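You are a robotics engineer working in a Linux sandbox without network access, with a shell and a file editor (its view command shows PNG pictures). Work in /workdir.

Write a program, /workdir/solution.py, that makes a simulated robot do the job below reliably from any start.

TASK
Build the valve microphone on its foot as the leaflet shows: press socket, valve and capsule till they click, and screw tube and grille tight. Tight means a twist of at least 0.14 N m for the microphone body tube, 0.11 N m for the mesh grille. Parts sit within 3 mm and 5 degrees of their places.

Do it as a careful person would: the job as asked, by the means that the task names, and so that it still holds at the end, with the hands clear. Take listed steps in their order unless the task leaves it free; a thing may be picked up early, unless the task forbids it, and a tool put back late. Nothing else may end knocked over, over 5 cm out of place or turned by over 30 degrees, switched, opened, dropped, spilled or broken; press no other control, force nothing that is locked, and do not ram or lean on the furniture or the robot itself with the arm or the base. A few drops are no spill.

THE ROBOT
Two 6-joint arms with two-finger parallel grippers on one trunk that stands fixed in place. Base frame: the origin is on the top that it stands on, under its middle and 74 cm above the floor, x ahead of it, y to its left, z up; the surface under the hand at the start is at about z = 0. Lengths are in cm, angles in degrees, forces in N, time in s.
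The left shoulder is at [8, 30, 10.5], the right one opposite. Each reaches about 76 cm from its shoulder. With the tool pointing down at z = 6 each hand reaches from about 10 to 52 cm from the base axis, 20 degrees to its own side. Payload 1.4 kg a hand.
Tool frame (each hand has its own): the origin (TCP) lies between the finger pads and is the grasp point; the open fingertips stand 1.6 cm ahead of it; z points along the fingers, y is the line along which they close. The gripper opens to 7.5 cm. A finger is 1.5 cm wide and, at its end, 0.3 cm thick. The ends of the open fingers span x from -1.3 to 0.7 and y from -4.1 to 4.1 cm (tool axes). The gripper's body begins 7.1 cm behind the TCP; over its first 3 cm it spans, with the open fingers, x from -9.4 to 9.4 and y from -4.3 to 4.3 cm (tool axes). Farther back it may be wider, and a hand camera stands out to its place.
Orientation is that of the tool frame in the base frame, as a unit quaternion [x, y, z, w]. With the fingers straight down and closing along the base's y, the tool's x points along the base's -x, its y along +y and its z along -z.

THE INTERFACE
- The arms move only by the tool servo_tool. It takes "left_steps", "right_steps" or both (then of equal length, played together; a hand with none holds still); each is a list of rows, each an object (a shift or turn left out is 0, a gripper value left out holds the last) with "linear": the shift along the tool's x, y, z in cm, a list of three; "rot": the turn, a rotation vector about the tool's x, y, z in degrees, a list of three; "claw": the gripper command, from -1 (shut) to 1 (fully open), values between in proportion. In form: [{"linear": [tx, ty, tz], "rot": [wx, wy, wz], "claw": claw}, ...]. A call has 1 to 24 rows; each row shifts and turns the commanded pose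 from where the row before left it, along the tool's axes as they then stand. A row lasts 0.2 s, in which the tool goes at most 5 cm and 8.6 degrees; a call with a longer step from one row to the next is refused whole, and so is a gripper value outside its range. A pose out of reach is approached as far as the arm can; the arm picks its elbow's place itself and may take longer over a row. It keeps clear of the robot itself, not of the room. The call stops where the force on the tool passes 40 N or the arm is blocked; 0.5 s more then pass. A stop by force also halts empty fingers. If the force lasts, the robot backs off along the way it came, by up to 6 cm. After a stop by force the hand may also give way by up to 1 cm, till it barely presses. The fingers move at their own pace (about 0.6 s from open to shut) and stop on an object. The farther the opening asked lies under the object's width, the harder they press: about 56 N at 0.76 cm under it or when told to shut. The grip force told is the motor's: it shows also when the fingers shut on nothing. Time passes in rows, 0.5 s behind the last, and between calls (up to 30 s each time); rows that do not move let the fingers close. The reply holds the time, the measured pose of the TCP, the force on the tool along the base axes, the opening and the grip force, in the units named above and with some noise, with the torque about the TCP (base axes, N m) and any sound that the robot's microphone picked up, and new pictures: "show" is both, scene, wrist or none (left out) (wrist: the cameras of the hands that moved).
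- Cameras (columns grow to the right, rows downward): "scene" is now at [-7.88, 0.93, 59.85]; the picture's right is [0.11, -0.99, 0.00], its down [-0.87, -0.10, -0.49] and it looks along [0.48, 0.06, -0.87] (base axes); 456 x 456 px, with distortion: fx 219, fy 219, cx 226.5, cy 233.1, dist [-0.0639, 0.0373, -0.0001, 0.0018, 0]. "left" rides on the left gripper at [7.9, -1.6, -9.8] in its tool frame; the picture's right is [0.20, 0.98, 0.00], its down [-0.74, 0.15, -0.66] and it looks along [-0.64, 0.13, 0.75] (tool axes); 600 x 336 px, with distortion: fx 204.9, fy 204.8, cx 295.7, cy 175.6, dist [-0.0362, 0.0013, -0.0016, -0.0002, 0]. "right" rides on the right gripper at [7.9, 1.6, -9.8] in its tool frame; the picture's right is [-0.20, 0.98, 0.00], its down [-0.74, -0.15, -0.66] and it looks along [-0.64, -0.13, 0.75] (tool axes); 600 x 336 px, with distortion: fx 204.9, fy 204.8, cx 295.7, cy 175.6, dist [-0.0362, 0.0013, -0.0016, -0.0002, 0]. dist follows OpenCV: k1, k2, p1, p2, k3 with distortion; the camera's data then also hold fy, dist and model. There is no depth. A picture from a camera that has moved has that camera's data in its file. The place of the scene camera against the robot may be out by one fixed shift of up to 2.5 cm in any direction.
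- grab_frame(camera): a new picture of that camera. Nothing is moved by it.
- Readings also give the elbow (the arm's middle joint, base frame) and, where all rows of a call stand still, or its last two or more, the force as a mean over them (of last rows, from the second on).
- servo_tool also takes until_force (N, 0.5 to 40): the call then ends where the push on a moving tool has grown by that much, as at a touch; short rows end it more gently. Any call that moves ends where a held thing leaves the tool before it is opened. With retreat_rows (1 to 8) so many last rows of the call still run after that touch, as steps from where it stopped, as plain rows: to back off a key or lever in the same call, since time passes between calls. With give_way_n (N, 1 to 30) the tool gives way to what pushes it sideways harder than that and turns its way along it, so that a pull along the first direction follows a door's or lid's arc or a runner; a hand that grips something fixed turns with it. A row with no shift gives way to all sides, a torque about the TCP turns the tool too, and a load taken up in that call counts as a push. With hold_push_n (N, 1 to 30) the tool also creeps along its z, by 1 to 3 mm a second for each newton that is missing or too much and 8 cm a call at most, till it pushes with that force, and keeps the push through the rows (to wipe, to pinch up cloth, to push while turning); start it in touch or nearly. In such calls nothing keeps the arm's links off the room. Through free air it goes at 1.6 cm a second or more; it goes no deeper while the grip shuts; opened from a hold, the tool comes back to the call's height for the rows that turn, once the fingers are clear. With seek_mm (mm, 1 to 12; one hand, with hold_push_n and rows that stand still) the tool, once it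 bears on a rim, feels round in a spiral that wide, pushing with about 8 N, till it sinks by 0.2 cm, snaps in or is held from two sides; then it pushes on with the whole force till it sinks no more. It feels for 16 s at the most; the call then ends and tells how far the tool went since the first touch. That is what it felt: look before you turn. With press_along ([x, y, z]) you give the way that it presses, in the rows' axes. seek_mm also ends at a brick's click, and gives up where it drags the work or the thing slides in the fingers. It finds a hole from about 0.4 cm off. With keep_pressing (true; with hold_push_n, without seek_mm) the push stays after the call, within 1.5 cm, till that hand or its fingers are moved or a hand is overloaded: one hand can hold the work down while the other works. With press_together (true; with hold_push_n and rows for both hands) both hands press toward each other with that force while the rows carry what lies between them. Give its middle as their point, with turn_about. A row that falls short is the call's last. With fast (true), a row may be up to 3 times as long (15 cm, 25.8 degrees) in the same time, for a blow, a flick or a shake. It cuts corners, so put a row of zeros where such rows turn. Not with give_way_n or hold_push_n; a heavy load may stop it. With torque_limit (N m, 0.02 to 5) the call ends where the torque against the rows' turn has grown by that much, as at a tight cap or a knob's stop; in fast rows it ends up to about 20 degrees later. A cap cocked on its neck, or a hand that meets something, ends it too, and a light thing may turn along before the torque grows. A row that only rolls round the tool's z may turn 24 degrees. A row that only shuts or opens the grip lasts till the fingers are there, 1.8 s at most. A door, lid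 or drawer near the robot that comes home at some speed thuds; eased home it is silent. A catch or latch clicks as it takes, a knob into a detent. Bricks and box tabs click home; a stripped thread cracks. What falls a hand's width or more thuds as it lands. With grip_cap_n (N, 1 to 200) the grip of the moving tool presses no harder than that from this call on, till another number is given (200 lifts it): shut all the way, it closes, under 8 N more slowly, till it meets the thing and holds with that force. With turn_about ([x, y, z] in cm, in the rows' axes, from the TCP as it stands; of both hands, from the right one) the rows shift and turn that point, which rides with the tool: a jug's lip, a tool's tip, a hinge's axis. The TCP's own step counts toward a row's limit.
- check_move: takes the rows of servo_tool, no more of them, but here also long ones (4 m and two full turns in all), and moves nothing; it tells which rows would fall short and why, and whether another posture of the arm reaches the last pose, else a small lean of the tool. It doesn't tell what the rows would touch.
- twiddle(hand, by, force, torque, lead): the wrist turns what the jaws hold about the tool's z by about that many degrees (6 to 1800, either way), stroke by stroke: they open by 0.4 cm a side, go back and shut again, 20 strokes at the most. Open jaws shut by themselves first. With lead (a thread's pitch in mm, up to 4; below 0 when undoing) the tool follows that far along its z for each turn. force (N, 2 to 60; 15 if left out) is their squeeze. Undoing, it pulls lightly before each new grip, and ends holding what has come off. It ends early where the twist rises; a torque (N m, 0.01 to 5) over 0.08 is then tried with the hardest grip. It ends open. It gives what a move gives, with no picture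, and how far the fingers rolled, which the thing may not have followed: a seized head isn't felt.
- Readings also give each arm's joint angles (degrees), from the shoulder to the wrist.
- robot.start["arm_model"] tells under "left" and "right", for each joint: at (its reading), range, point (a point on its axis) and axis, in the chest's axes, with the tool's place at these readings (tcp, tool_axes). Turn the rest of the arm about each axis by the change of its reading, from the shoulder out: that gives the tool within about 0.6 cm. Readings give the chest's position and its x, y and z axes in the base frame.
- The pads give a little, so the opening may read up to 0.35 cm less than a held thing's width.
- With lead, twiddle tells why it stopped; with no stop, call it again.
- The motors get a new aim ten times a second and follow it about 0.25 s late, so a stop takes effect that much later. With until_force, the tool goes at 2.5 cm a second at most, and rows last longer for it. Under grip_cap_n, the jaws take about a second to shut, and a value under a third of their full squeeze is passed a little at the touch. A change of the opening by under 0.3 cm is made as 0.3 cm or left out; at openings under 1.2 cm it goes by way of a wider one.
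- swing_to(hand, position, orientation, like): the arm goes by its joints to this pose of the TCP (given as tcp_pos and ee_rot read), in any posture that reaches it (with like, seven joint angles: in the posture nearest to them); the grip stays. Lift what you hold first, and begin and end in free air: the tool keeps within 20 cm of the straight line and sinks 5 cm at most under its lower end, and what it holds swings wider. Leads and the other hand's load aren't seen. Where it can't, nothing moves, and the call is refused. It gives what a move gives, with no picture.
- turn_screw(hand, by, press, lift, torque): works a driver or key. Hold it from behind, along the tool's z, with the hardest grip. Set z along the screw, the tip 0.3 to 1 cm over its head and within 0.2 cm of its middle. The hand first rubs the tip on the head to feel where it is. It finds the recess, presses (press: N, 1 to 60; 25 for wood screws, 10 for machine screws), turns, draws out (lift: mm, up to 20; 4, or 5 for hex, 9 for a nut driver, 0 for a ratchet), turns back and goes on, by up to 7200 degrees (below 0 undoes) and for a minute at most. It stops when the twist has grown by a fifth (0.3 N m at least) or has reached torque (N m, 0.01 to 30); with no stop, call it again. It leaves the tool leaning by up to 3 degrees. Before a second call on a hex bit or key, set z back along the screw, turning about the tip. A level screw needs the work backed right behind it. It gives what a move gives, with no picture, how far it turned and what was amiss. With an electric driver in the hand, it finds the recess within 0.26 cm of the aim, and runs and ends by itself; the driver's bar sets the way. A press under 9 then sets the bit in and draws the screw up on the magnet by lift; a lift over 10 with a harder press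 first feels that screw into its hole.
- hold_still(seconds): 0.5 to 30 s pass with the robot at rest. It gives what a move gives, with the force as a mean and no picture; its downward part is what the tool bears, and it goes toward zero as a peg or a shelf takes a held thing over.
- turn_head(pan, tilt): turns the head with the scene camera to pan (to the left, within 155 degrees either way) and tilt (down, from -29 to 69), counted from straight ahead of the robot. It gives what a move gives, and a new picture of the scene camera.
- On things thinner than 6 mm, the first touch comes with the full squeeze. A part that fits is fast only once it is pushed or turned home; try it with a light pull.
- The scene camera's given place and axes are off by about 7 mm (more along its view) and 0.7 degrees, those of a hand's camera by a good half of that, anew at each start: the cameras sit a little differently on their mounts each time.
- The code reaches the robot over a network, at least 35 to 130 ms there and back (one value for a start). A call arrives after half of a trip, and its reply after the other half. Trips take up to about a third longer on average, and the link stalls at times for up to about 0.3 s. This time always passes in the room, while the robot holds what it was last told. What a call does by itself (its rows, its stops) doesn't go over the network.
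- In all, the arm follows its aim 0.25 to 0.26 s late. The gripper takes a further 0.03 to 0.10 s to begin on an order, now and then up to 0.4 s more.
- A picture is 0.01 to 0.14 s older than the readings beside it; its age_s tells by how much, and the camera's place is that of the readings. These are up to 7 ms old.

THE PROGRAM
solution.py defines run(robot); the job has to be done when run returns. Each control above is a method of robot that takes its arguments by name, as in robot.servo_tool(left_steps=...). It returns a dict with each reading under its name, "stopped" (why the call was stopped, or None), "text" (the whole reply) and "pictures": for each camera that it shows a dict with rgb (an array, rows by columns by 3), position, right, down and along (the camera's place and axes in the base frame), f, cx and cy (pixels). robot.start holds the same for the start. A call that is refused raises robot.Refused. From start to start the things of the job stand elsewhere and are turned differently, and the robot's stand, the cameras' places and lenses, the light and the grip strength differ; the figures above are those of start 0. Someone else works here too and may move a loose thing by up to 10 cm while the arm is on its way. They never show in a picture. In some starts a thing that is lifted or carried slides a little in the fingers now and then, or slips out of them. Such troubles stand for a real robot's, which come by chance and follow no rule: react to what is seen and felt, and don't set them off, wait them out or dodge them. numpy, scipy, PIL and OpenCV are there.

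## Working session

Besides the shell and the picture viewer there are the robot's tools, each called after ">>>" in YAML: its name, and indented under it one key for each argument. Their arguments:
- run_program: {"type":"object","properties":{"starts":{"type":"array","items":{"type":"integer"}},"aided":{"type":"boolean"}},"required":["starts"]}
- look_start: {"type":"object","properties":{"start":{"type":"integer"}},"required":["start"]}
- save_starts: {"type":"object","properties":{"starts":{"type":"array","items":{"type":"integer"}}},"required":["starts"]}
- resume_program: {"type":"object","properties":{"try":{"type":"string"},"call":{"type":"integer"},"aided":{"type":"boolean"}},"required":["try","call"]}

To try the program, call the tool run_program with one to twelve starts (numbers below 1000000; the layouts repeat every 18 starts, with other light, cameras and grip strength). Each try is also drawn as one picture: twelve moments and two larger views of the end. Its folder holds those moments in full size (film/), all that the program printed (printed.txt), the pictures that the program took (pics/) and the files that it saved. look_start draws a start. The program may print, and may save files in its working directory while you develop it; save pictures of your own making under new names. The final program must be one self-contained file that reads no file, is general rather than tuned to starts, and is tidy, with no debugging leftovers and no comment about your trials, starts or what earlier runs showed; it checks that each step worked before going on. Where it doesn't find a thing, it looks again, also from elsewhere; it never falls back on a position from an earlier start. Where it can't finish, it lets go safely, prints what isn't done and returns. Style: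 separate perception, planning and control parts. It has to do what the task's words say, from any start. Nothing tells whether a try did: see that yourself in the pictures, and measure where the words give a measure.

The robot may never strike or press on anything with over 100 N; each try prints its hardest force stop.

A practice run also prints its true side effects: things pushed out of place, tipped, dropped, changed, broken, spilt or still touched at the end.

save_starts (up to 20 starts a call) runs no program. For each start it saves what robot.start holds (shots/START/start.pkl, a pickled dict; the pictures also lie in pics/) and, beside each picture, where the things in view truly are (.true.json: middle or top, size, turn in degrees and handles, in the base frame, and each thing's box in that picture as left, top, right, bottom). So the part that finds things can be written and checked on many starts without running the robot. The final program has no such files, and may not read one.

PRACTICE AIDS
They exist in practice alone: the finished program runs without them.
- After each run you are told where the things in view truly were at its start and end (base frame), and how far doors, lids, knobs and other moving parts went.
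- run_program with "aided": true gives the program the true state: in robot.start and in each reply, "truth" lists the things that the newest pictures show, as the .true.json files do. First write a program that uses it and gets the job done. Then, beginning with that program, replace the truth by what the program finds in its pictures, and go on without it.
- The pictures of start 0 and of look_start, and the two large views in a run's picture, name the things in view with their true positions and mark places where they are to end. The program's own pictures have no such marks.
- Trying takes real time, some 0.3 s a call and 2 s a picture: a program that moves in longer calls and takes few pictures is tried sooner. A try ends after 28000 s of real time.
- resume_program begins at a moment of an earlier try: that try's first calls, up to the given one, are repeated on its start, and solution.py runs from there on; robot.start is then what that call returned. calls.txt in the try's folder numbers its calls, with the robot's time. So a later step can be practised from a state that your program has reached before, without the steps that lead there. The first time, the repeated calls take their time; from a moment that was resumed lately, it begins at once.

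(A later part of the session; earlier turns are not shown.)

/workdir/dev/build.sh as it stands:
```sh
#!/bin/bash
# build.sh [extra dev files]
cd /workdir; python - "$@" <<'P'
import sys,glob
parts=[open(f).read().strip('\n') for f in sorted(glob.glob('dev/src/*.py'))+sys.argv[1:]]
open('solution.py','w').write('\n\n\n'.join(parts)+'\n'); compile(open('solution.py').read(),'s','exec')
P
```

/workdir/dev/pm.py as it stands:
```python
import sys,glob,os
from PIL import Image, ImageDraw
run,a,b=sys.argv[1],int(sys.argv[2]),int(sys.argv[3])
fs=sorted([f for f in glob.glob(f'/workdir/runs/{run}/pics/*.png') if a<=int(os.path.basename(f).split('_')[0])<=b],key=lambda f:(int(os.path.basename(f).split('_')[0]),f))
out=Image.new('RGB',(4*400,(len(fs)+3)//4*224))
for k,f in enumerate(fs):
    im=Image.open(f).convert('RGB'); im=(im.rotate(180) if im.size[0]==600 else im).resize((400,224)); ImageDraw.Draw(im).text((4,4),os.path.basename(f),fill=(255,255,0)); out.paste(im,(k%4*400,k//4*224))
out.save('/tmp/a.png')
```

View /tmp/a.png

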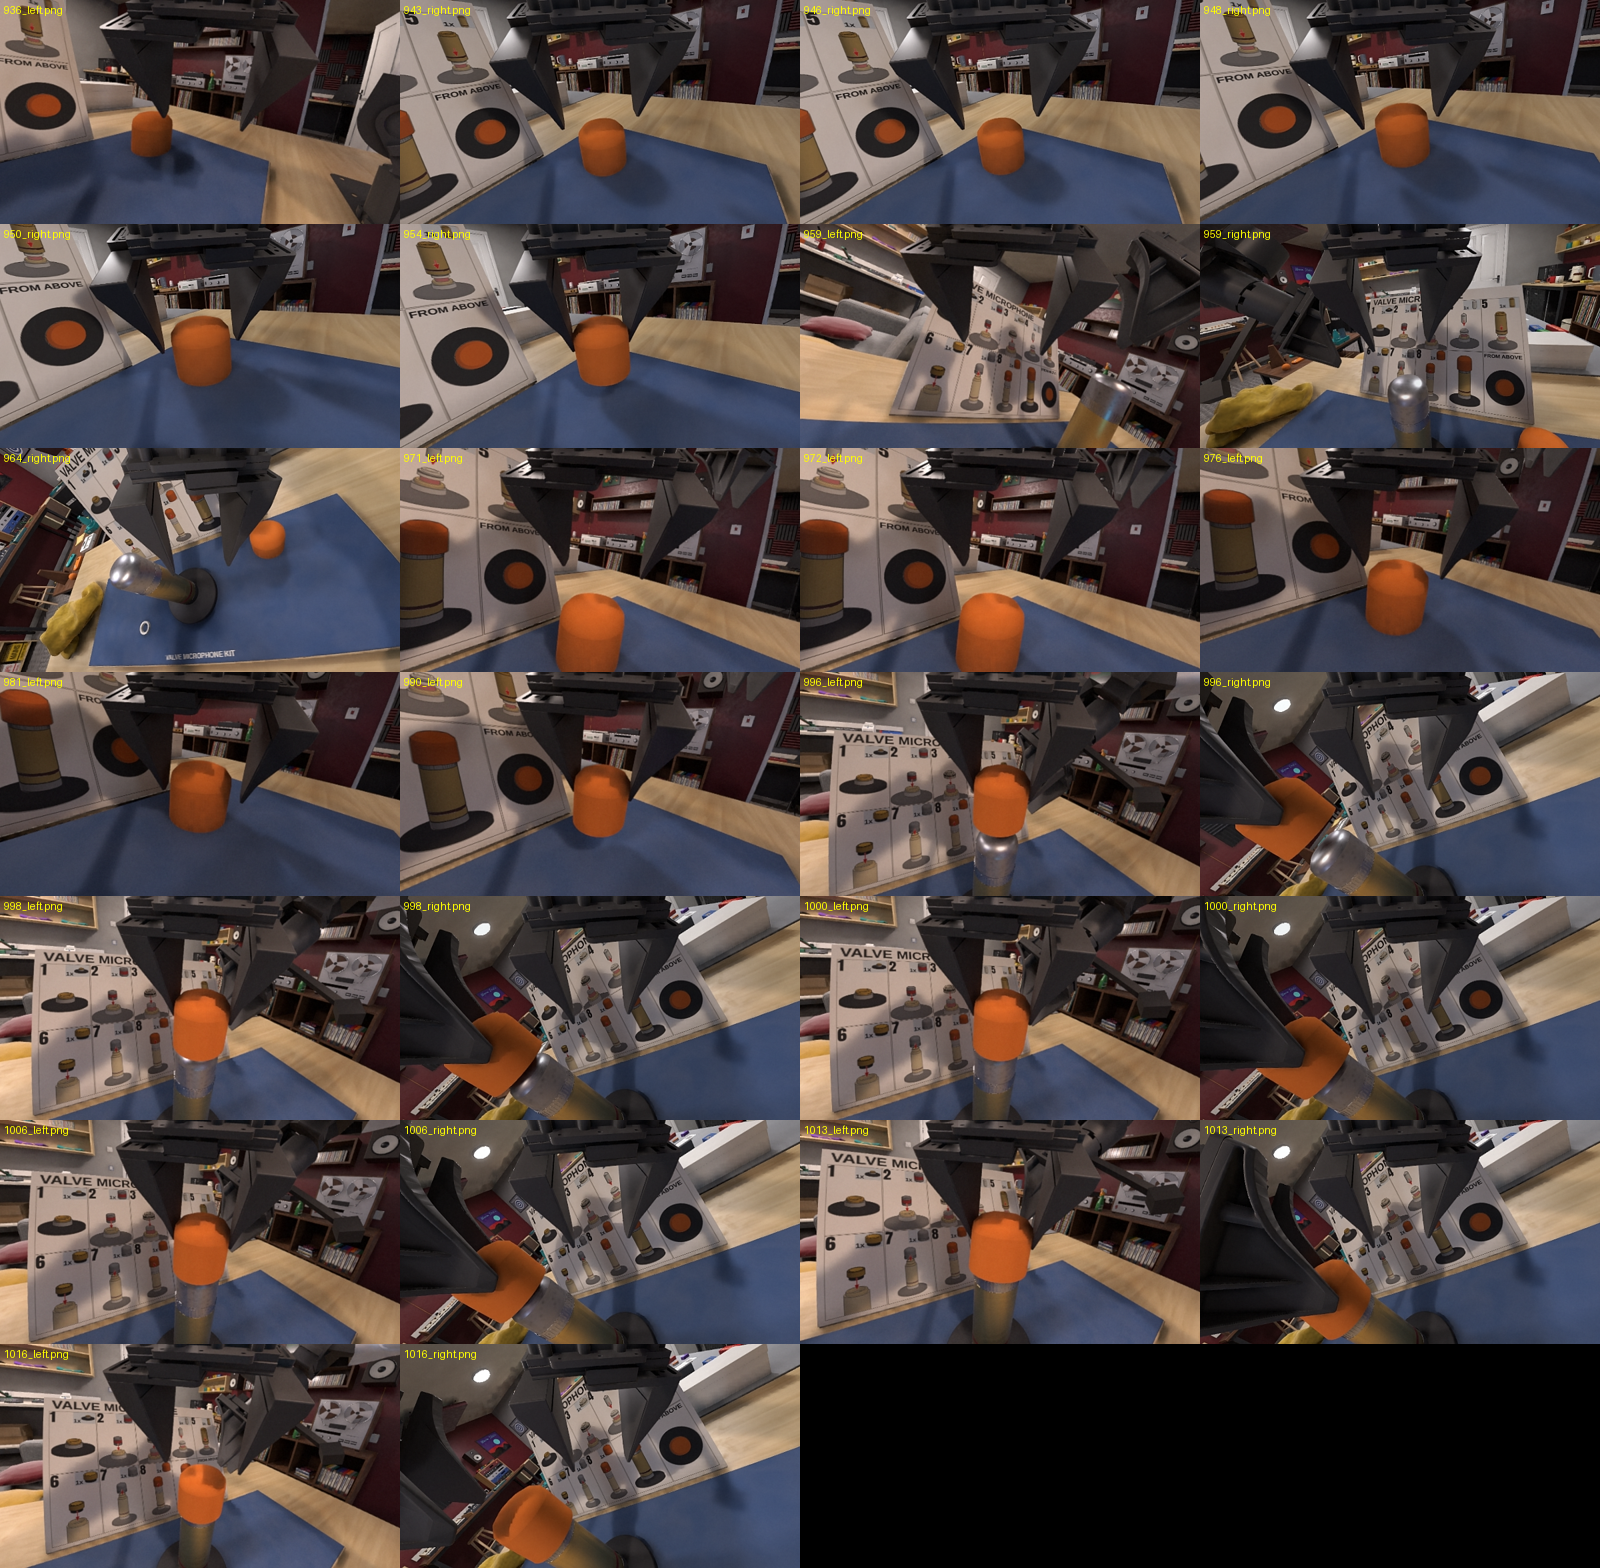

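>>> run_program:
  starts: [1012,1013,1014,1015,1016,1017,1018,1019,1020,1021,1022,1023]

```text
start 1012: the program ran to its end; ended at 1673 s after 958 calls; force stops 0; side effects: none; picture: runs/042_start1012/film.png
truly, at the start (base frame, cm): microphone foot middle [30.2, 3.7, 3.2], turned -98.0 degrees; output transformer middle [25.7, 18.5, 2.5], turned -6.0 degrees; foam pop shield middle [11.9, -15.5, 3.6], turned 115.0 degrees; valve socket middle [21.1, 24.6, 2.0], turned -65.0 degrees; glass valve middle [27.7, -6.7, 2.1], turned -85.0 degrees; microphone body tube middle [33.1, 19.8, 3.5], turned 26.0 degrees; microphone capsule middle [11.0, 16.8, 1.1], turned 62.0 degrees; mesh grille middle [18.9, -25.3, 3.5], turned 121.0 degrees; microphone leaflet middle [49.7, 7.9, 13.3], turned -90.0 degrees; microphone kit board middle [25.3, 5.2, 0.8], turned -90.0 degrees; stickers stock case middle [68.5, -20.0, 4.0], turned 0.0 degrees; yellow kids t-shirt middle [26.2, 52.7, 2.7], its own corners (two of the hem, then the upper outer ends) [[19.3, 54.2, 0.1], [32.8, 63.7, 0.7], [33.8, 50.0, 0.2], [26.0, 51.4, 0.1]], the middle of its top edge [32.4, 49.9, 0.6], 20% lying open
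truly, at the end (base frame, cm): microphone foot middle [30.4, 3.7, 3.2], turned -100.0 degrees; foam pop shield middle [30.4, 3.7, 17.6], turned -110.0 degrees; microphone body tube middle [30.4, 3.7, 9.5], turned -49.0 degrees; mesh grille middle [30.4, 3.7, 16.2], turned -143.0 degrees; yellow kids t-shirt middle [26.2, 52.7, 2.7], its own corners (two of the hem, then the upper outer ends) [[19.3, 54.2, 0.1], [32.8, 63.7, 0.7], [33.8, 50.0, 0.2], [26.0, 51.4, 0.1]], the middle of its top edge [32.4, 49.9, 0.6], 20% lying open; microphone leaflet middle [49.7, 7.9, 13.3], turned -90.0 degrees; microphone kit board middle [25.3, 5.2, 0.8], turned -90.0 degrees
While fitting the socket: the tube is not where it was.
The socket has clicked home.
The valve has clicked home.
The tube is tight: the torque has risen by 0.31 N m after 3.1 turns.
The capsule has clicked home.
The grille is tight: the torque has risen by 0.42 N m after 3.1 turns.
The microphone is built.

start 1013: the program ran to its end; ended at 1540 s after 924 calls; force stops 0; side effects: none; picture: runs/042_start1013/film.png
truly, at the start (base frame, cm): microphone foot middle [31.6, 10.2, 3.2], turned -14.0 degrees; output transformer middle [38.0, 28.3, 2.5], turned -95.0 degrees; foam pop shield middle [17.1, 17.3, 3.5], turned -40.0 degrees; valve socket middle [31.9, 29.4, 2.0], turned 47.0 degrees; glass valve middle [41.5, -2.0, 2.2], turned 64.0 degrees; microphone body tube middle [36.3, -5.1, 6.3], turned -90.0 degrees; microphone capsule middle [16.7, -2.9, 1.4], turned 70.0 degrees; mesh grille middle [37.7, -21.5, 3.5], turned 162.0 degrees; microphone leaflet middle [53.9, 7.9, 13.3], turned -90.0 degrees; microphone kit board middle [30.8, 7.9, 0.8], turned -90.0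 degrees; yellow kids t-shirt middle [31.2, 52.7, 2.7], its own corners (two of the hem, then the upper outer ends) [[24.3, 54.2, 0.1], [37.8, 63.7, 0.7], [38.8, 50.0, 0.2], [31.0, 51.4, 0.1]], the middle of its top edge [37.4, 49.9, 0.6], 20% lying open; stickers stock case middle [73.5, -20.0, 4.0], turned 0.0 degrees
truly, at the end (base frame, cm): microphone foot middle [31.5, 10.2, 3.2], turned -16.0 degrees; foam pop shield middle [31.6, 10.2, 17.6], turned -101.0 degrees; microphone body tube middle [31.5, 10.2, 9.5], turned -83.0 degrees; mesh grille middle [31.5, 10.2, 16.2], turned -109.0 degrees; yellow kids t-shirt middle [31.2, 52.7, 2.7], its own corners (two of the hem, then the upper outer ends) [[24.3, 54.2, 0.1], [37.8, 63.7, 0.7], [38.8, 50.0, 0.2], [31.0, 51.4, 0.1]], the middle of its top edge [37.4, 49.9, 0.6], 20% lying open; microphone kit board middle [30.8, 7.9, 0.8], turned -90.0 degrees
The socket has clicked home.
The valve has clicked home.
The tube is tight: the torque has risen by 0.42 N m after 3.1 turns.
The capsule has clicked home.
The grille is tight: the torque has risen by 0.40 N m after 3.1 turns.
The microphone is built.

start 1014: the program ran to its end; ended at 1415 s after 870 calls; force stops 0; side effects: none; picture: runs/042_start1014/film.png
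truly, at the start (base frame, cm): microphone foot middle [30.6, 0.7, 3.2], turned -89.0 degrees; output transformer middle [40.6, 18.7, 2.5], turned -48.0 degrees; foam pop shield middle [15.4, -14.5, 2.8], turned -148.0 degrees; valve socket middle [28.1, 20.1, 2.0], turned -174.0 degrees; glass valve middle [40.7, 4.3, 2.2], turned 26.0 degrees; microphone body tube middle [27.8, -10.6, 3.5], turned -156.0 degrees; microphone capsule middle [20.1, 9.9, 2.2], turned -132.0 degrees; mesh grille middle [39.0, -26.2, 3.5], turned -139.0 degrees; yellow kids t-shirt middle [31.2, 47.7, 2.7], its own corners (two of the hem, then the upper outer ends) [[24.3, 49.2, 0.1], [37.8, 58.7, 0.7], [38.8, 45.0, 0.2], [31.0, 46.4, 0.1]], the middle of its top edge [37.4, 44.9, 0.6], 20% lying open; microphone leaflet middle [53.9, 2.9, 13.3], turned -90.0 degrees; microphone kit board middle [30.6, 0.7, 0.8], turned -89.0 degrees; stickers stock case middle [73.5, -25.0, 4.0], turned 0.0 degrees
truly, at the end (base frame, cm): microphone foot middle [30.6, 0.7, 3.2], turned -90.0 degrees; foam pop shield middle [30.7, 0.7, 17.6], turned -105.0 degrees; microphone body tube middle [30.6, 0.7, 9.5], turned -155.0 degrees; mesh grille middle [30.6, 0.7, 16.2], turned -99.0 degrees; yellow kids t-shirt middle [31.2, 47.7, 2.7], its own corners (two of the hem, then the upper outer ends) [[24.3, 49.2, 0.1], [37.8, 58.7, 0.7], [38.8, 45.0, 0.2], [31.0, 46.4, 0.1]], the middle of its top edge [37.4, 44.9, 0.6], 20% lying open
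The socket has clicked home.
The valve has clicked home.
The tube is tight: the torque has risen by 0.41 N m after 3.1 turns.
The capsule has clicked home.
The grille is tight: the torque has risen by 0.43 N m after 3.0 turns.
The microphone is built.

start 1015: the program ran to its end; ended at 1057 s after 392 calls; force stops 0; side effects: none; picture: runs/042_start1015/film.png
truly, at the start (base frame, cm): microphone foot middle [35.4, 3.9, 3.2], turned 95.0 degrees; output transformer middle [31.8, 16.9, 2.5], turned 175.0 degrees; foam pop shield middle [16.2, -10.6, 3.4], turned 23.0 degrees; valve socket middle [30.7, 27.9, 2.0], turned -10.0 degrees; glass valve middle [41.1, 18.0, 2.2], turned 169.0 degrees; microphone body tube middle [40.6, -7.5, 3.5], turned 53.0 degrees; microphone capsule middle [15.5, -1.8, 1.1], turned -96.0 degrees; mesh grille middle [39.0, -19.1, 3.5], turned -114.0 degrees; microphone kit board middle [30.8, 7.9, 0.8], turned -90.0 degrees; yellow kids t-shirt middle [31.2, 52.7, 2.7], its own corners (two of the hem, then the upper outer ends) [[24.3, 54.2, 0.1], [37.8, 63.7, 0.7], [38.8, 50.0, 0.2], [31.0, 51.4, 0.1]], the middle of its top edge [37.4, 49.9, 0.6], 20% lying open; microphone leaflet middle [54.5, 4.1, 13.3], turned -90.0 degrees; stickers stock case middle [73.5, -20.0, 4.0], turned 0.0 degrees
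truly, at the end (base frame, cm): microphone foot middle [35.4, 3.9, 3.2], turned 95.0 degrees; output transformer middle [35.4, 3.8, 5.7], turned 153.0 degrees; foam pop shield middle [16.2, -10.6, 3.4], turned 23.0 degrees; valve socket middle [35.4, 3.8, 7.3], turned -94.0 degrees; glass valve middle [35.4, 3.9, 10.2], turned 156.0 degrees; microphone body tube middle [41.9, -8.1, 3.4], turned -24.0 degrees; microphone capsule middle [15.5, -1.8, 1.1], turned -96.0 degrees; mesh grille middle [39.0, -19.1, 3.5], turned -114.0 degrees; yellow kids t-shirt middle [31.2, 52.7, 2.7], its own corners (two of the hem, then the upper outer ends) [[24.3, 54.2, 0.1], [37.8, 63.7, 0.7], [38.8, 50.0, 0.2], [31.0, 51.4, 0.1]], the middle of its top edge [37.4, 49.9, 0.6], 20% lying open
The socket has clicked home.
The valve has clicked home.
While fitting the tube: no hand can take it to its place.
Stopped: the tube would not go on. Not done: tube, capsule, grille, foam.

start 1016: the program ran to its end; ended at 1569 s after 933 calls; force stops 0; side effects: none; picture: runs/042_start1016/film.png
truly, at the start (base frame, cm): microphone foot middle [30.8, 12.9, 3.2], turned -90.0 degrees; output transformer middle [32.6, 23.5, 2.5], turned 1.0 degrees; foam pop shield middle [17.5, 0.5, 3.6], turned 62.0 degrees; valve socket middle [27.9, 33.9, 2.0], turned 92.0 degrees; glass valve middle [41.2, 15.8, 2.1], turned 114.0 degrees; microphone body tube middle [33.8, -5.1, 3.5], turned -167.0 degrees; microphone capsule middle [21.3, -11.3, 2.2], turned 171.0 degrees; mesh grille middle [34.0, -17.3, 3.5], turned -85.0 degrees; microphone leaflet middle [53.9, 12.9, 13.3], turned -90.0 degrees; microphone kit board middle [30.8, 12.9, 0.8], turned -90.0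 degrees; yellow kids t-shirt middle [31.2, 57.7, 2.7], its own corners (two of the hem, then the upper outer ends) [[24.3, 59.2, 0.1], [37.8, 68.7, 0.7], [38.8, 55.0, 0.2], [31.0, 56.4, 0.1]], the middle of its top edge [37.4, 54.9, 0.6], 20% lying open; stickers stock case middle [73.5, -15.0, 4.0], turned 0.0 degrees
truly, at the end (base frame, cm): microphone foot middle [30.7, 12.7, 3.2], turned -92.0 degrees; foam pop shield middle [30.8, 12.7, 17.6], turned -21.0 degrees; microphone body tube middle [30.7, 12.7, 9.5], turned -111.0 degrees; mesh grille middle [30.7, 12.7, 16.2], turned -66.0 degrees; yellow kids t-shirt middle [31.2, 57.7, 2.7], its own corners (two of the hem, then the upper outer ends) [[24.3, 59.2, 0.1], [37.8, 68.7, 0.7], [38.8, 55.0, 0.2], [31.0, 56.4, 0.1]], the middle of its top edge [37.4, 54.9, 0.6], 20% lying open; microphone kit board middle [30.8, 12.8, 0.8], turned -90.0 degrees; microphone leaflet middle [53.9, 12.9, 13.3], turned -90.0 degrees
The socket has clicked home.
The valve has clicked home.
The tube is tight: the torque has risen by 0.56 N m after 3.2 turns.
The capsule has clicked home.
The grille is tight: the torque has risen by 0.48 N m after 3.0 turns.
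The microphone is built.

start 1017: the program ran to its end; ended at 1441 s after 838 calls; force stops 0; side effects: none; picture: runs/042_start1017/film.png
truly, at the start (base frame, cm): microphone foot middle [29.6, 10.0, 3.2], turned 68.0 degrees; output transformer middle [29.0, 25.4, 2.5], turned -82.0 degrees; foam pop shield middle [15.4, -15.3, 2.8], turned -39.0 degrees; valve socket middle [40.7, 27.4, 2.0], turned 83.0 degrees; glass valve middle [25.8, 20.9, 3.7], turned -90.0 degrees; microphone body tube middle [32.5, -4.6, 3.5], turned 100.0 degrees; microphone capsule middle [19.7, -5.6, 2.2], turned 28.0 degrees; mesh grille middle [35.9, -18.8, 3.5], turned 28.0 degrees; microphone leaflet middle [53.9, 7.9, 13.3], turned -90.0 degrees; microphone kit board middle [30.8, 7.9, 0.8], turned -90.0 degrees; yellow kids t-shirt middle [31.2, 52.7, 2.7], its own corners (two of the hem, then the upper outer ends) [[24.3, 54.2, 0.1], [37.8, 63.7, 0.7], [38.8, 50.0, 0.2], [31.0, 51.4, 0.1]], the middle of its top edge [37.4, 49.9, 0.6], 20% lying open; stickers stock case middle [73.5, -20.0, 4.0], turned 0.0 degrees
truly, at the end (base frame, cm): microphone foot middle [29.5, 10.0, 3.2], turned 66.0 degrees; foam pop shield middle [29.5, 9.9, 17.6], turned -11.0 degrees; microphone body tube middle [29.5, 10.0, 9.5], turned 114.0 degrees; mesh grille middle [29.5, 10.0, 16.2], turned 7.0 degrees; yellow kids t-shirt middle [31.2, 52.7, 2.7], its own corners (two of the hem, then the upper outer ends) [[24.3, 54.2, 0.1], [37.8, 63.7, 0.7], [38.8, 50.0, 0.2], [31.0, 51.4, 0.1]], the middle of its top edge [37.4, 49.9, 0.6], 20% lying open; microphone kit board middle [30.8, 7.9, 0.8], turned -90.0 degrees
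While fitting the transformer: the tube is not where it was.
The socket has clicked home.
The valve has clicked home.
The tube is tight: the torque has risen by 0.32 N m after 3.1 turns.
The capsule has clicked home.
The grille is tight: the torque has risen by 0.47 N m after 3.0 turns.
The microphone is built.

start 1018: the program ran to its end; ended at 1512 s after 904 calls; force stops 0; side effects: none; picture: runs/042_start1018/film.png
truly, at the start (base frame, cm): microphone foot middle [28.8, 13.8, 3.2], turned -136.0 degrees; output transformer middle [36.1, 32.6, 2.5], turned -161.0 degrees; foam pop shield middle [15.0, 13.6, 3.9], turned 21.0 degrees; valve socket middle [20.9, 32.9, 2.0], turned 131.0 degrees; glass valve middle [26.6, 31.3, 2.2], turned -124.0 degrees; microphone body tube middle [31.3, -0.1, 6.3], turned -90.0 degrees; microphone capsule middle [20.5, -6.7, 2.2], turned -91.0 degrees; mesh grille middle [35.1, -16.6, 3.5], turned 72.0 degrees; microphone leaflet middle [49.2, 11.4, 13.3], turned -89.0 degrees; microphone kit board middle [25.8, 12.9, 0.8], turned -90.0 degrees; stickers stock case middle [68.5, -15.0, 4.0], turned 0.0 degrees; yellow kids t-shirt middle [26.2, 57.7, 2.7], its own corners (two of the hem, then the upper outer ends) [[19.3, 59.2, 0.1], [32.8, 68.7, 0.7], [33.8, 55.0, 0.2], [26.0, 56.4, 0.1]], the middle of its top edge [32.4, 54.9, 0.6], 20% lying open
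truly, at the end (base frame, cm): microphone foot middle [28.7, 13.7, 3.2], turned -137.0 degrees; foam pop shield middle [28.7, 13.8, 17.6], turned 2.0 degrees; microphone body tube middle [28.7, 13.7, 9.5], turned -68.0 degrees; mesh grille middle [28.7, 13.7, 16.2], turned 67.0 degrees; yellow kids t-shirt middle [26.2, 57.7, 2.7], its own corners (two of the hem, then the upper outer ends) [[19.3, 59.2, 0.1], [32.8, 68.7, 0.7], [33.8, 55.0, 0.2], [26.0, 56.4, 0.1]], the middle of its top edge [32.4, 54.9, 0.6], 20% lying open; microphone kit board middle [25.8, 12.9, 0.8], turned -90.0 degrees; microphone leaflet middle [49.2, 11.4, 13.3], turned -89.0 degrees
The socket has clicked home.
The valve has clicked home.
The tube is tight: the torque has risen by 0.28 N m after 3.1 turns.
The capsule has clicked home.
The grille is tight: the torque has risen by 0.40 N m after 3.0 turns.
The microphone is built.

start 1019: the program ran to its end; ended at 1536 s after 892 calls; force stops 0; side effects: none; picture: runs/042_start1019/film.png
truly, at the start (base frame, cm): microphone foot middle [28.3, 7.2, 3.2], turned 12.0 degrees; output transformer middle [40.0, 23.2, 2.5], turned -167.0 degrees; foam pop shield middle [15.4, -21.3, 3.3], turned 66.0 degrees; valve socket middle [32.3, 18.0, 2.0], turned 115.0 degrees; glass valve middle [26.8, 23.2, 2.2], turned 135.0 degrees; microphone body tube middle [35.5, -12.4, 3.5], turned 32.0 degrees; microphone capsule middle [16.9, -0.8, 1.5], turned -174.0 degrees; mesh grille middle [32.5, -25.2, 3.5], turned -69.0 degrees; yellow kids t-shirt middle [31.2, 47.7, 2.7], its own corners (two of the hem, then the upper outer ends) [[24.3, 49.2, 0.1], [37.8, 58.7, 0.7], [38.8, 45.0, 0.2], [31.0, 46.4,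 0.1]], the middle of its top edge [37.4, 44.9, 0.6], 20% lying open; microphone leaflet middle [54.8, 5.2, 13.3], turned -90.0 degrees; microphone kit board middle [30.8, 2.9, 0.8], turned -90.0 degrees; stickers stock case middle [73.5, -25.0, 4.0], turned 0.0 degrees
truly, at the end (base frame, cm): microphone foot middle [28.3, 7.2, 3.2], turned 10.0 degrees; foam pop shield middle [28.3, 7.3, 17.6], turned 106.0 degrees; microphone body tube middle [28.3, 7.2, 9.5], turned -155.0 degrees; mesh grille middle [28.3, 7.2, 16.2], turned -90.0 degrees; yellow kids t-shirt middle [31.2, 47.7, 2.7], its own corners (two of the hem, then the upper outer ends) [[24.3, 49.2, 0.1], [37.8, 58.7, 0.7], [38.8, 45.0, 0.2], [31.0, 46.4, 0.1]], the middle of its top edge [37.4, 44.9, 0.6], 20% lying open
The socket has clicked home.
The valve has clicked home.
The tube is tight: the torque has risen by 0.26 N m after 3.1 turns.
The capsule has clicked home.
The grille is tight: the torque has risen by 0.50 N m after 3.0 turns.
While fitting the foam: the foam has not gone in.
The microphone is built.

start 1020: the program ran to its end; ended at 1539 s after 931 calls; force stops 0; side effects: none; picture: runs/042_start1020/film.png
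truly, at the start (base frame, cm): microphone foot middle [30.8, -2.1, 3.2], turned -90.0 degrees; output transformer middle [26.0, 18.1, 2.5], turned 66.0 degrees; foam pop shield middle [26.2, -26.1, 3.9], turned 93.0 degrees; valve socket middle [34.5, 14.0, 2.0], turned -54.0 degrees; glass valve middle [34.4, 19.2, 2.2], turned 170.0 degrees; microphone body tube middle [34.3, -18.3, 3.5], turned 99.0 degrees; microphone capsule middle [16.8, -0.4, 1.1], turned 94.0 degrees; mesh grille middle [33.8, -27.2, 3.5], turned -35.0 degrees; yellow kids t-shirt middle [31.2, 42.7, 2.7], its own corners (two of the hem, then the upper outer ends) [[24.3, 44.2, 0.1], [37.8, 53.7, 0.7], [38.8, 40.0, 0.2], [31.0, 41.4, 0.1]], the middle of its top edge [37.4, 39.9, 0.6], 20% lying open; microphone kit board middle [30.8, -2.1, 0.8], turned -90.0 degrees; microphone leaflet middle [54.6, -1.5, 13.3], turned -91.0 degrees; stickers stock case middle [73.5, -30.0, 4.0], turned 0.0 degrees
truly, at the end (base frame, cm): microphone foot middle [30.7, -2.0, 3.2], turned -92.0 degrees; foam pop shield middle [30.8, -2.1, 17.6], turned 118.0 degrees; microphone body tube middle [30.7, -2.0, 9.5], turned -109.0 degrees; mesh grille middle [30.7, -2.0, 16.2], turned 57.0 degrees; yellow kids t-shirt middle [31.2, 42.7, 2.7], its own corners (two of the hem, then the upper outer ends) [[24.3, 44.2, 0.1], [37.8, 53.7, 0.7], [38.8, 40.0, 0.2], [31.0, 41.4, 0.1]], the middle of its top edge [37.4, 39.9, 0.6], 20% lying open
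The socket has clicked home.
The valve has clicked home.
The tube is tight: the torque has risen by 0.34 N m after 3.1 turns.
The capsule has clicked home.
The grille is tight: the torque has risen by 0.33 N m after 3.1 turns.
The microphone is built.

start 1021: the program ran to its end; ended at 1493 s after 910 calls; force stops 0; side effects: none; picture: runs/042_start1021/film.png
truly, at the start (base frame, cm): microphone foot middle [27.4, 14.5, 3.2], turned -14.0 degrees; output transformer middle [31.2, 29.1, 2.5], turned 161.0 degrees; foam pop shield middle [20.4, -10.8, 3.9], turned -76.0 degrees; valve socket middle [39.8, 20.9, 2.0], turned 135.0 degrees; glass valve middle [25.8, 29.4, 2.2], turned 46.0 degrees; microphone body tube middle [39.2, -6.7, 3.5], turned -147.0 degrees; microphone capsule middle [16.3, 0.4, 1.1], turned 16.0 degrees; mesh grille middle [39.2, -15.7, 3.5], turned -88.0 degrees; microphone kit board middle [30.8, 12.9, 0.8], turned -90.0 degrees; microphone leaflet middle [54.2, 11.6, 13.3], turned -89.0 degrees; yellow kids t-shirt middle [31.2, 57.7, 2.7], its own corners (two of the hem, then the upper outer ends) [[24.3, 59.2, 0.1], [37.8, 68.7, 0.7], [38.8, 55.0, 0.2], [31.0, 56.4, 0.1]], the middle of its top edge [37.4, 54.9, 0.6], 20% lying open; stickers stock case middle [73.5, -15.0, 4.0], turned 0.0 degrees
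truly, at the end (base frame, cm): microphone foot middle [27.5, 14.4, 3.2], turned -16.0 degrees; foam pop shield middle [27.4, 14.4, 17.6], turned -65.0 degrees; microphone body tube middle [27.5, 14.4, 9.5], turned 179.0 degrees; mesh grille middle [27.5, 14.4, 16.2], turned -46.0 degrees; yellow kids t-shirt middle [31.2, 57.7, 2.7], its own corners (two of the hem, then the upper outer ends) [[24.3, 59.2, 0.1], [37.8, 68.7, 0.7], [38.8, 55.0, 0.2], [31.0, 56.4, 0.1]], the middle of its top edge [37.4, 54.9, 0.6], 20% lying open; microphone kit board middle [30.8, 12.9, 0.8], turned -90.0 degrees
The socket has clicked home.
The valve has clicked home.
The tube is tight: the torque has risen by 0.30 N m after 3.1 turns.
The capsule has clicked home.
The grille is tight: the torque has risen by 0.54 N m after 3.0 turns.
The microphone is built.

start 1022: the program ran to its end; ended at 1650 s after 988 calls; force stops 0; side effects: none; picture: runs/042_start1022/film.png
truly, at the start (base frame, cm): microphone foot middle [26.2, 4.0, 3.2], turned 164.0 degrees; output transformer middle [40.2, 1.7, 2.5], turned -41.0 degrees; foam pop shield middle [15.3, -16.5, 3.2], turned -23.0 degrees; valve socket middle [32.0, -7.0, 2.0], turned -72.0 degrees; glass valve middle [26.4, -13.2, 2.2], turned -179.0 degrees; microphone body tube middle [40.1, -18.5, 3.5], turned -134.0 degrees; microphone capsule middle [21.3, -7.8, 2.2], turned -144.0 degrees; mesh grille middle [29.3, -28.3, 3.5], turned -6.0 degrees; yellow kids t-shirt middle [31.2, 47.7, 2.7], its own corners (two of the hem, then the upper outer ends) [[24.3, 49.2, 0.1], [37.8, 58.7, 0.7], [38.8, 45.0, 0.2], [31.0, 46.4, 0.1]], the middle of its top edge [37.4, 44.9, 0.6], 20% lying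 open; microphone kit board middle [30.8, 2.9, 0.8], turned -90.0 degrees; microphone leaflet middle [54.1, 0.2, 13.3], turned -91.0 degrees; stickers stock case middle [73.5, -25.0, 4.0], turned 0.0 degrees
truly, at the end (base frame, cm): microphone foot middle [26.2, 4.0, 3.2], turned 163.0 degrees; foam pop shield middle [26.1, 4.1, 17.6], turned 69.0 degrees; microphone body tube middle [26.2, 4.0, 9.5], turned -21.0 degrees; mesh grille middle [26.2, 4.0, 16.2], turned 44.0 degrees; yellow kids t-shirt middle [31.2, 47.7, 2.7], its own corners (two of the hem, then the upper outer ends) [[24.3, 49.2, 0.1], [37.8, 58.7, 0.7], [38.8, 45.0, 0.2], [31.0, 46.4, 0.1]], the middle of its top edge [37.4, 44.9, 0.6], 20% lying open
The socket has clicked home.
While fitting the valve: the valve is not where it was.
The valve has clicked home.
The tube is tight: the torque has risen by 0.32 N m after 3.1 turns.
The capsule has clicked home.
The grille is tight: the torque has risen by 0.42 N m after 3.1 turns.
The microphone is built.

start 1023: the program ran to its end; ended at 1618 s after 970 calls; force stops 0; side effects: none; picture: runs/042_start1023/film.png
truly, at the start (base frame, cm): microphone foot middle [28.6, 13.3, 3.2], turned 149.0 degrees; output transformer middle [41.1, 27.9, 2.5], turned 45.0 degrees; foam pop shield middle [20.0, -8.4, 3.9], turned -23.0 degrees; valve socket middle [25.9, 29.1, 2.0], turned -63.0 degrees; glass valve middle [40.8, 14.0, 2.2], turned 119.0 degrees; microphone body tube middle [38.4, -0.4, 3.5], turned 99.0 degrees; microphone capsule middle [15.6, 1.2, 1.7], turned 86.0 degrees; mesh grille middle [24.7, -17.7, 3.5], turned 73.0 degrees; microphone leaflet middle [54.7, 22.9, 13.3], turned -91.0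 degrees; microphone kit board middle [30.8, 12.9, 0.8], turned -90.0 degrees; yellow kids t-shirt middle [31.2, 57.7, 2.7], its own corners (two of the hem, then the upper outer ends) [[24.3, 59.2, 0.1], [37.8, 68.7, 0.7], [38.8, 55.0, 0.2], [31.0, 56.4, 0.1]], the middle of its top edge [37.4, 54.9, 0.6], 20% lying open; stickers stock case middle [73.5, -15.0, 4.0], turned 0.0 degrees
truly, at the end (base frame, cm): microphone foot middle [28.7, 13.3, 3.2], turned 148.0 degrees; foam pop shield middle [28.7, 13.2, 17.6], turned -12.0 degrees; microphone body tube middle [28.7, 13.3, 9.5], turned 180.0 degrees; mesh grille middle [28.7, 13.3, 16.2], turned 75.0 degrees; yellow kids t-shirt middle [31.2, 57.7, 2.7], its own corners (two of the hem, then the upper outer ends) [[24.3, 59.2, 0.1], [37.8, 68.7, 0.7], [38.8, 55.0, 0.2], [31.0, 56.4, 0.1]], the middle of its top edge [37.4, 54.9, 0.6], 20% lying open; microphone leaflet middle [54.7, 22.9, 13.3], turned -91.0 degrees; microphone kit board middle [30.8, 12.9, 0.8], turned -90.0 degrees
The socket has clicked home.
The valve has clicked home.
The tube is tight: the torque has risen by 0.27 N m after 3.1 turns.
The capsule has clicked home.
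The grille is tight: the torque has risen by 0.45 N m after 3.1 turns.
The microphone is built.
```

```bash
cd /workdir; ls -v runs/042_start1015/pics | grep png | tr '\n' ' '; for r in runs/0[3]*_start*; do n=${r##*start}; [ $((n%18)) = 7 ] && echo $r; done
```

```text
000_left.png 000_right.png 000_scene.png 001_scene.png 002_left.png 002_right.png 010_left.png 014_left.png 018_left.png 024_right.png 029_right.png 035_right.png 039_scene.png 043_left.png 046_left.png 048_left.png 054_left.png 057_left.png 064_left.png 064_right.png 066_left.png 066_right.png 081_left.png 081_right.png 089_left.png 089_right.png 095_left.png 095_right.png 098_left.png 098_right.png 104_left.png 106_left.png 109_left.png 114_left.png 120_left.png 126_left.png 126_right.png 142_left.png 142_right.png 159_left.png 159_right.png 175_left.png 175_right.png 189_left.png 189_right.png 196_left.png 196_right.png 199_left.png 199_right.png 209_left.png 209_right.png 217_left.png 218_left.png 220_left.png 222_left.png 225_left.png 230_left.png 232_left.png 239_left.png 244_left.png 246_left.png 248_left.png 253_left.png 260_left.png 266_left.png 266_right.png 277_left.png 277_right.png 279_left.png 279_right.png 283_left.png 283_right.png 294_left.png 294_right.png 301_left.png 303_left.png 305_left.png 310_right.png 316_left.png 320_left.png 322_left.png 328_right.png 334_left.png 341_right.png 348_left.png 353_right.png 359_left.png 363_left.png 365_left.png 371_right.png 377_left.png 382_right.png 387_left.png 393_right.png 395_right.png 400_left.png 404_left.png 410_right.png 414_left.png 416_left.png 422_right.png 428_left.png 433_left.png 438_left.png runs/030_start43
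runs/031_start61
runs/032_start61
runs/038_start205
runs/039_start223
```

View /workdir/runs/042_start1015/film.png

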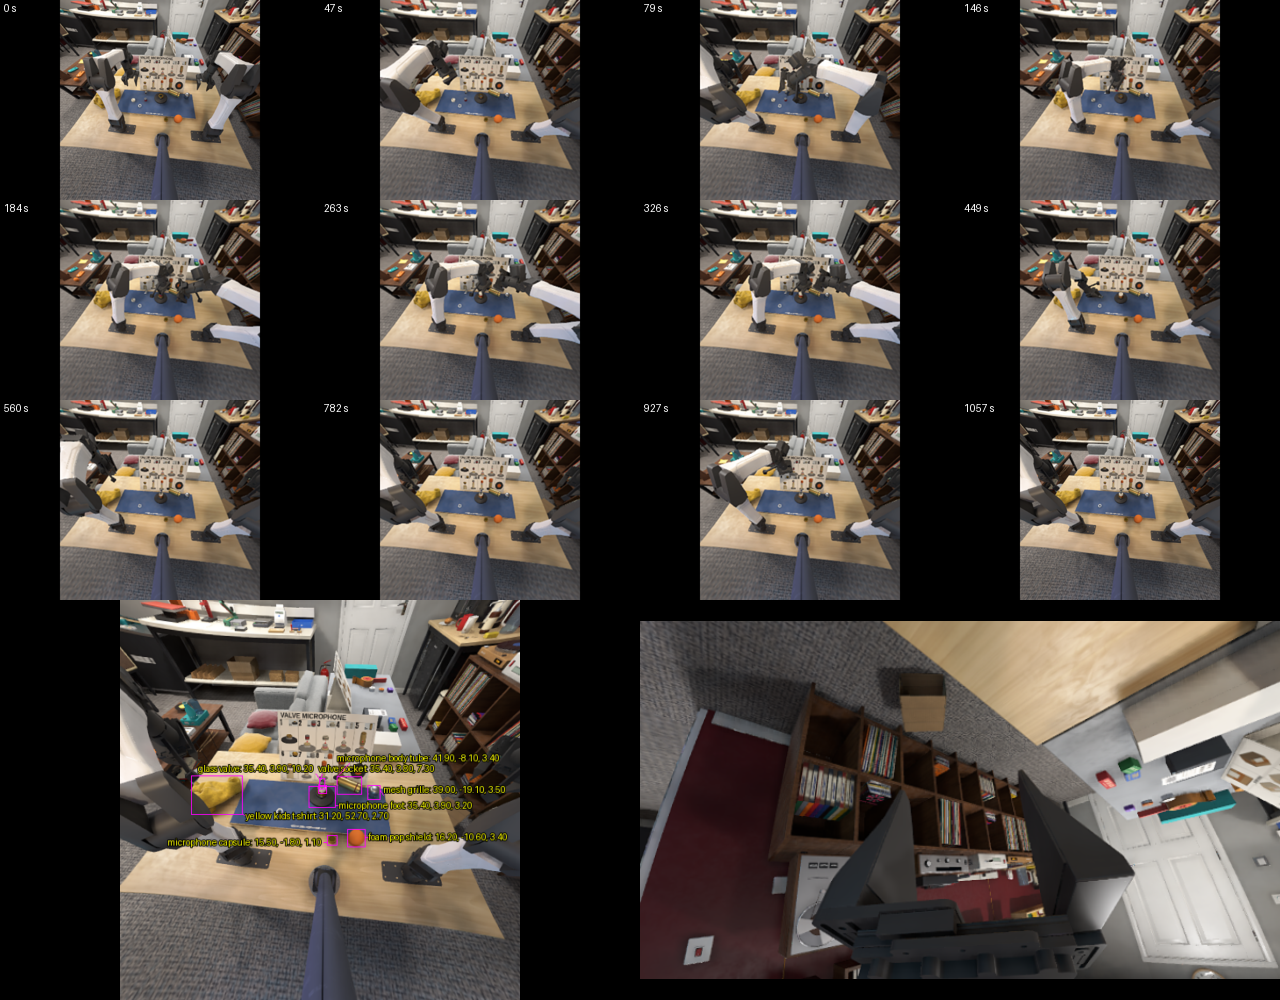

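```bash
cd /workdir; python dev/pm.py 042_start1015 301 334; dev/build.sh dev/zdev.py dev/x_full.py; cat dev/p5.py; grep -n "tube" runs/039_start223/steps.txt | grep -v look | head -20; grep -n "tube" runs/038_start205/steps.txt | grep -v look | head -20
```

```text
# planner on dropped parts: p5.py part[,part] [hold]
from lib import *
C=cached(); rng=np.random.default_rng(1); start=pickle.load(open('/workdir/runs/024_start20/log.pkl','rb'))[0][2]
for name in sys.argv[1].split(','):
  if len(sys.argv)>2: FITS[name]=FITS[name]._replace(hold=(FITS[name].hold[0],float(sys.argv[2])))
  res=[]
  for n in sorted(C):
    c=C[n]; j=Job(Stub(start)); sc=j.scene; sc.board,sc.origin=c['board'],c['origin']
    for k,T in c['poses'].items(): sc.parts[k].put(T,None,np.zeros(6))
    for k in FITS:
        if k==name: break
        sc.fix(sc.parts[k])
    p=sc.parts[name]; pl_,_=j.planner._resting_places(p,True); p.local=pl_[rng.integers(len(pl_))]; o=''
    for step in range(4):
        pl=j.planner.fetch(p)
        if pl is None: o+='NONE'; break
        h=pl.hold; o+='%s%s%.0f'%('' if h.part is p else '['+h.part.name+']',h.hand.name[0],np.degrees(np.arctan2(-h.grasp[0,2],-h.grasp[2,2])))
        if pl.goal is None: o+='(%.1f)'%pl.score; break
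        o+='>' if is_lying(pl.goal) else '^'; h.part.local=pl.goal
    res.append(o)
  print(name,FITS[name].hold,' '.join(res),flush=True)
8:      tube err [ 0.   -0.05 -0.01] tilt 90/90 
113: 203  392.1 > take tube
114: 203  392.1 > close_in tube left score -0.7 pitch -64 open 6.66
122: 224  433.1 > lay_down tube
123: 224  433.1 > carry tube
124: 226  439.8 TROUBLE tube the left arm was stopped in row 7 (left hand): the held thing left the tool; the commanded pose is now the measured one
125: 228  442.2 > find tube
128: 233  458.2 > take tube
129: 233  458.2 > close_in tube left score -0.7 pitch -56 open 6.66
137: 248  491.4 > lay_down tube
138: 248  491.4 > carry tube
142: 261  512.7 > let_go tube
146: 264  518.3 > take tube
147: 264  518.3 > close_in tube left score -0.3 pitch 32 open 6.66
155: 282  548.9 > carry tube
157: 284  554.9 > insert tube
158: 284  554.9 > watch tube
160: 285  560.3 > line_up tube
164: 289  566.1 > line_up tube
168: 298  578.9 > line_up tube
8:      tube err [ 0.02 -0.04 -0.04] tilt 90/90 
126: 220  441.4 > take tube
127: 220  441.4 > close_in tube left score -0.7 pitch -64 open 6.66
135: 237  479.0 > lay_down tube
136: 237  479.0 > carry tube
140: 250  499.7 > let_go tube
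144: 253  505.0 > take tube
145: 253  505.0 > close_in tube left score -0.4 pitch 32 open 6.66
146: 256  514.5 TROUBLE tube the left arm was kept from a pose
147: 256  514.5 > take tube
148: 256  514.5 > close_in tube left score -0.3 pitch 32 open 6.66
149: 259  523.0 TROUBLE tube the left arm was stopped in row 2 (left hand): the arm was blocked; the commanded pose is now the measured one
150: 259  523.0 > take tube
151: 259  523.0 > close_in tube right score -0.3 pitch 32 open 6.66
159: 281  565.0 > carry tube
161: 284  573.5 > insert tube
162: 284  573.5 > watch tube
164: 286  580.7 > line_up tube
169: 300  601.7 > line_up tube
173: 306  612.4 > line_up tube
```

View /tmp/a.png

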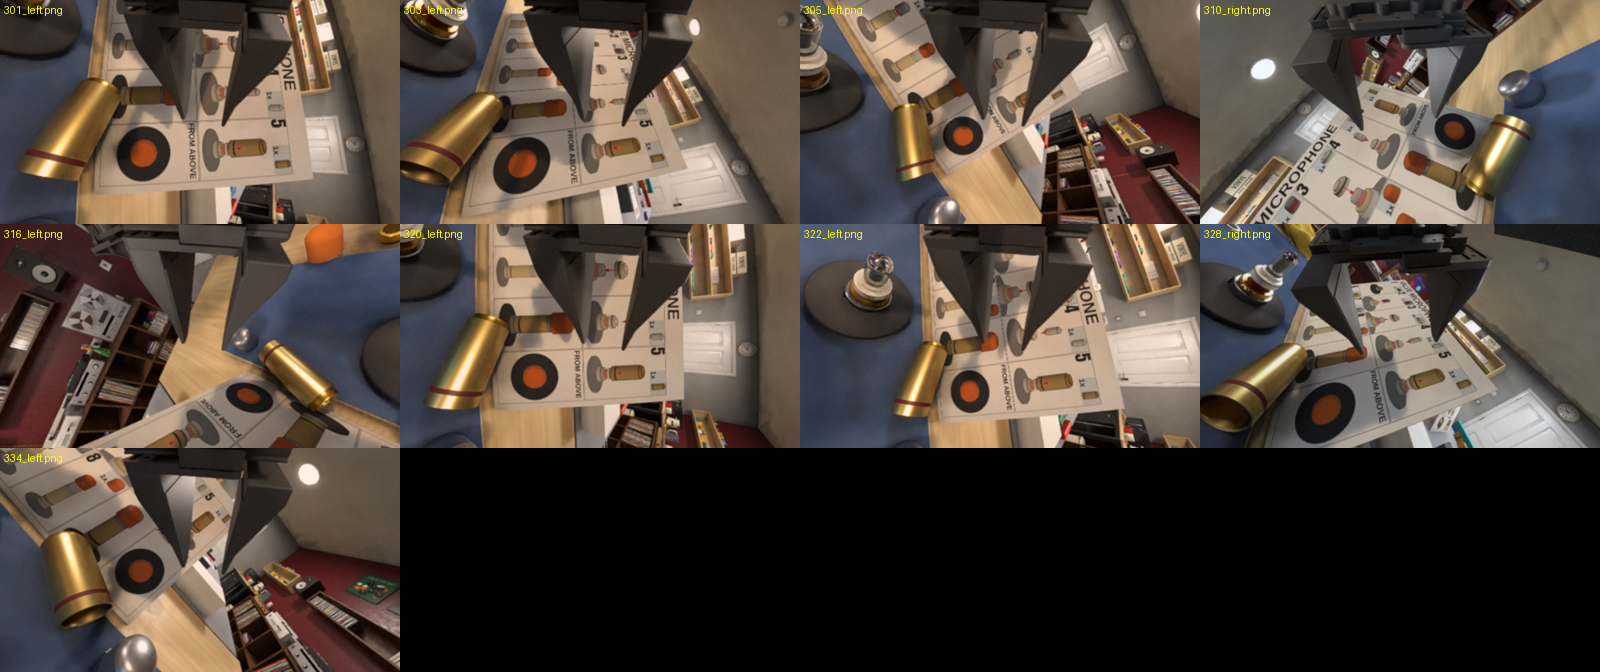

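>>> run_program:
  starts: [1015]
  aided: true

```text
start 1015: the program ran to its end; ended at 923 s after 344 calls; force stops 0; side effects: none; picture: runs/043_start1015/film.png
truly, at the start (base frame, cm): microphone foot middle [35.4, 3.9, 3.2], turned 95.0 degrees; output transformer middle [31.8, 16.9, 2.5], turned 175.0 degrees; foam pop shield middle [16.2, -10.6, 3.4], turned 23.0 degrees; valve socket middle [30.7, 27.9, 2.0], turned -10.0 degrees; glass valve middle [41.1, 18.0, 2.2], turned 169.0 degrees; microphone body tube middle [40.6, -7.5, 3.5], turned 53.0 degrees; microphone capsule middle [15.5, -1.8, 1.1], turned -96.0 degrees; mesh grille middle [39.0, -19.1, 3.5], turned -114.0 degrees; microphone kit board middle [30.8, 7.9, 0.8], turned -90.0 degrees; yellow kids t-shirt middle [31.2, 52.7, 2.7], its own corners (two of the hem, then the upper outer ends) [[24.3, 54.2, 0.1], [37.8, 63.7, 0.7], [38.8, 50.0, 0.2], [31.0, 51.4, 0.1]], the middle of its top edge [37.4, 49.9, 0.6], 20% lying open; microphone leaflet middle [54.5, 4.1, 13.3], turned -90.0 degrees; stickers stock case middle [73.5, -20.0, 4.0], turned 0.0 degrees
truly, at the end (base frame, cm): microphone foot middle [35.4, 3.9, 3.2], turned 95.0 degrees; foam pop shield middle [16.2, -10.6, 3.4], turned 23.0 degrees; valve socket middle [35.4, 3.9, 7.3], turned -94.0 degrees; glass valve middle [35.4, 3.9, 10.2], turned 159.0 degrees; microphone body tube middle [41.9, -8.1, 3.4], turned -24.0 degrees; microphone capsule middle [15.5, -1.8, 1.1], turned -96.0 degrees; mesh grille middle [39.0, -19.1, 3.5], turned -114.0 degrees; yellow kids t-shirt middle [31.2, 52.7, 2.7], its own corners (two of the hem, then the upper outer ends) [[24.3, 54.2, 0.1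], [37.8, 63.7, 0.7], [38.8, 50.0, 0.2], [31.0, 51.4, 0.1]], the middle of its top edge [37.4, 49.9, 0.6], 20% lying open
While fitting the transformer: the tube is not where it was.
The socket has clicked home.
The valve has clicked home.
While fitting the tube: no hand can take it to its place.
STOPPED the tube would not go on
done ['valve'] calls 345 time 922.5 cpu 148
```

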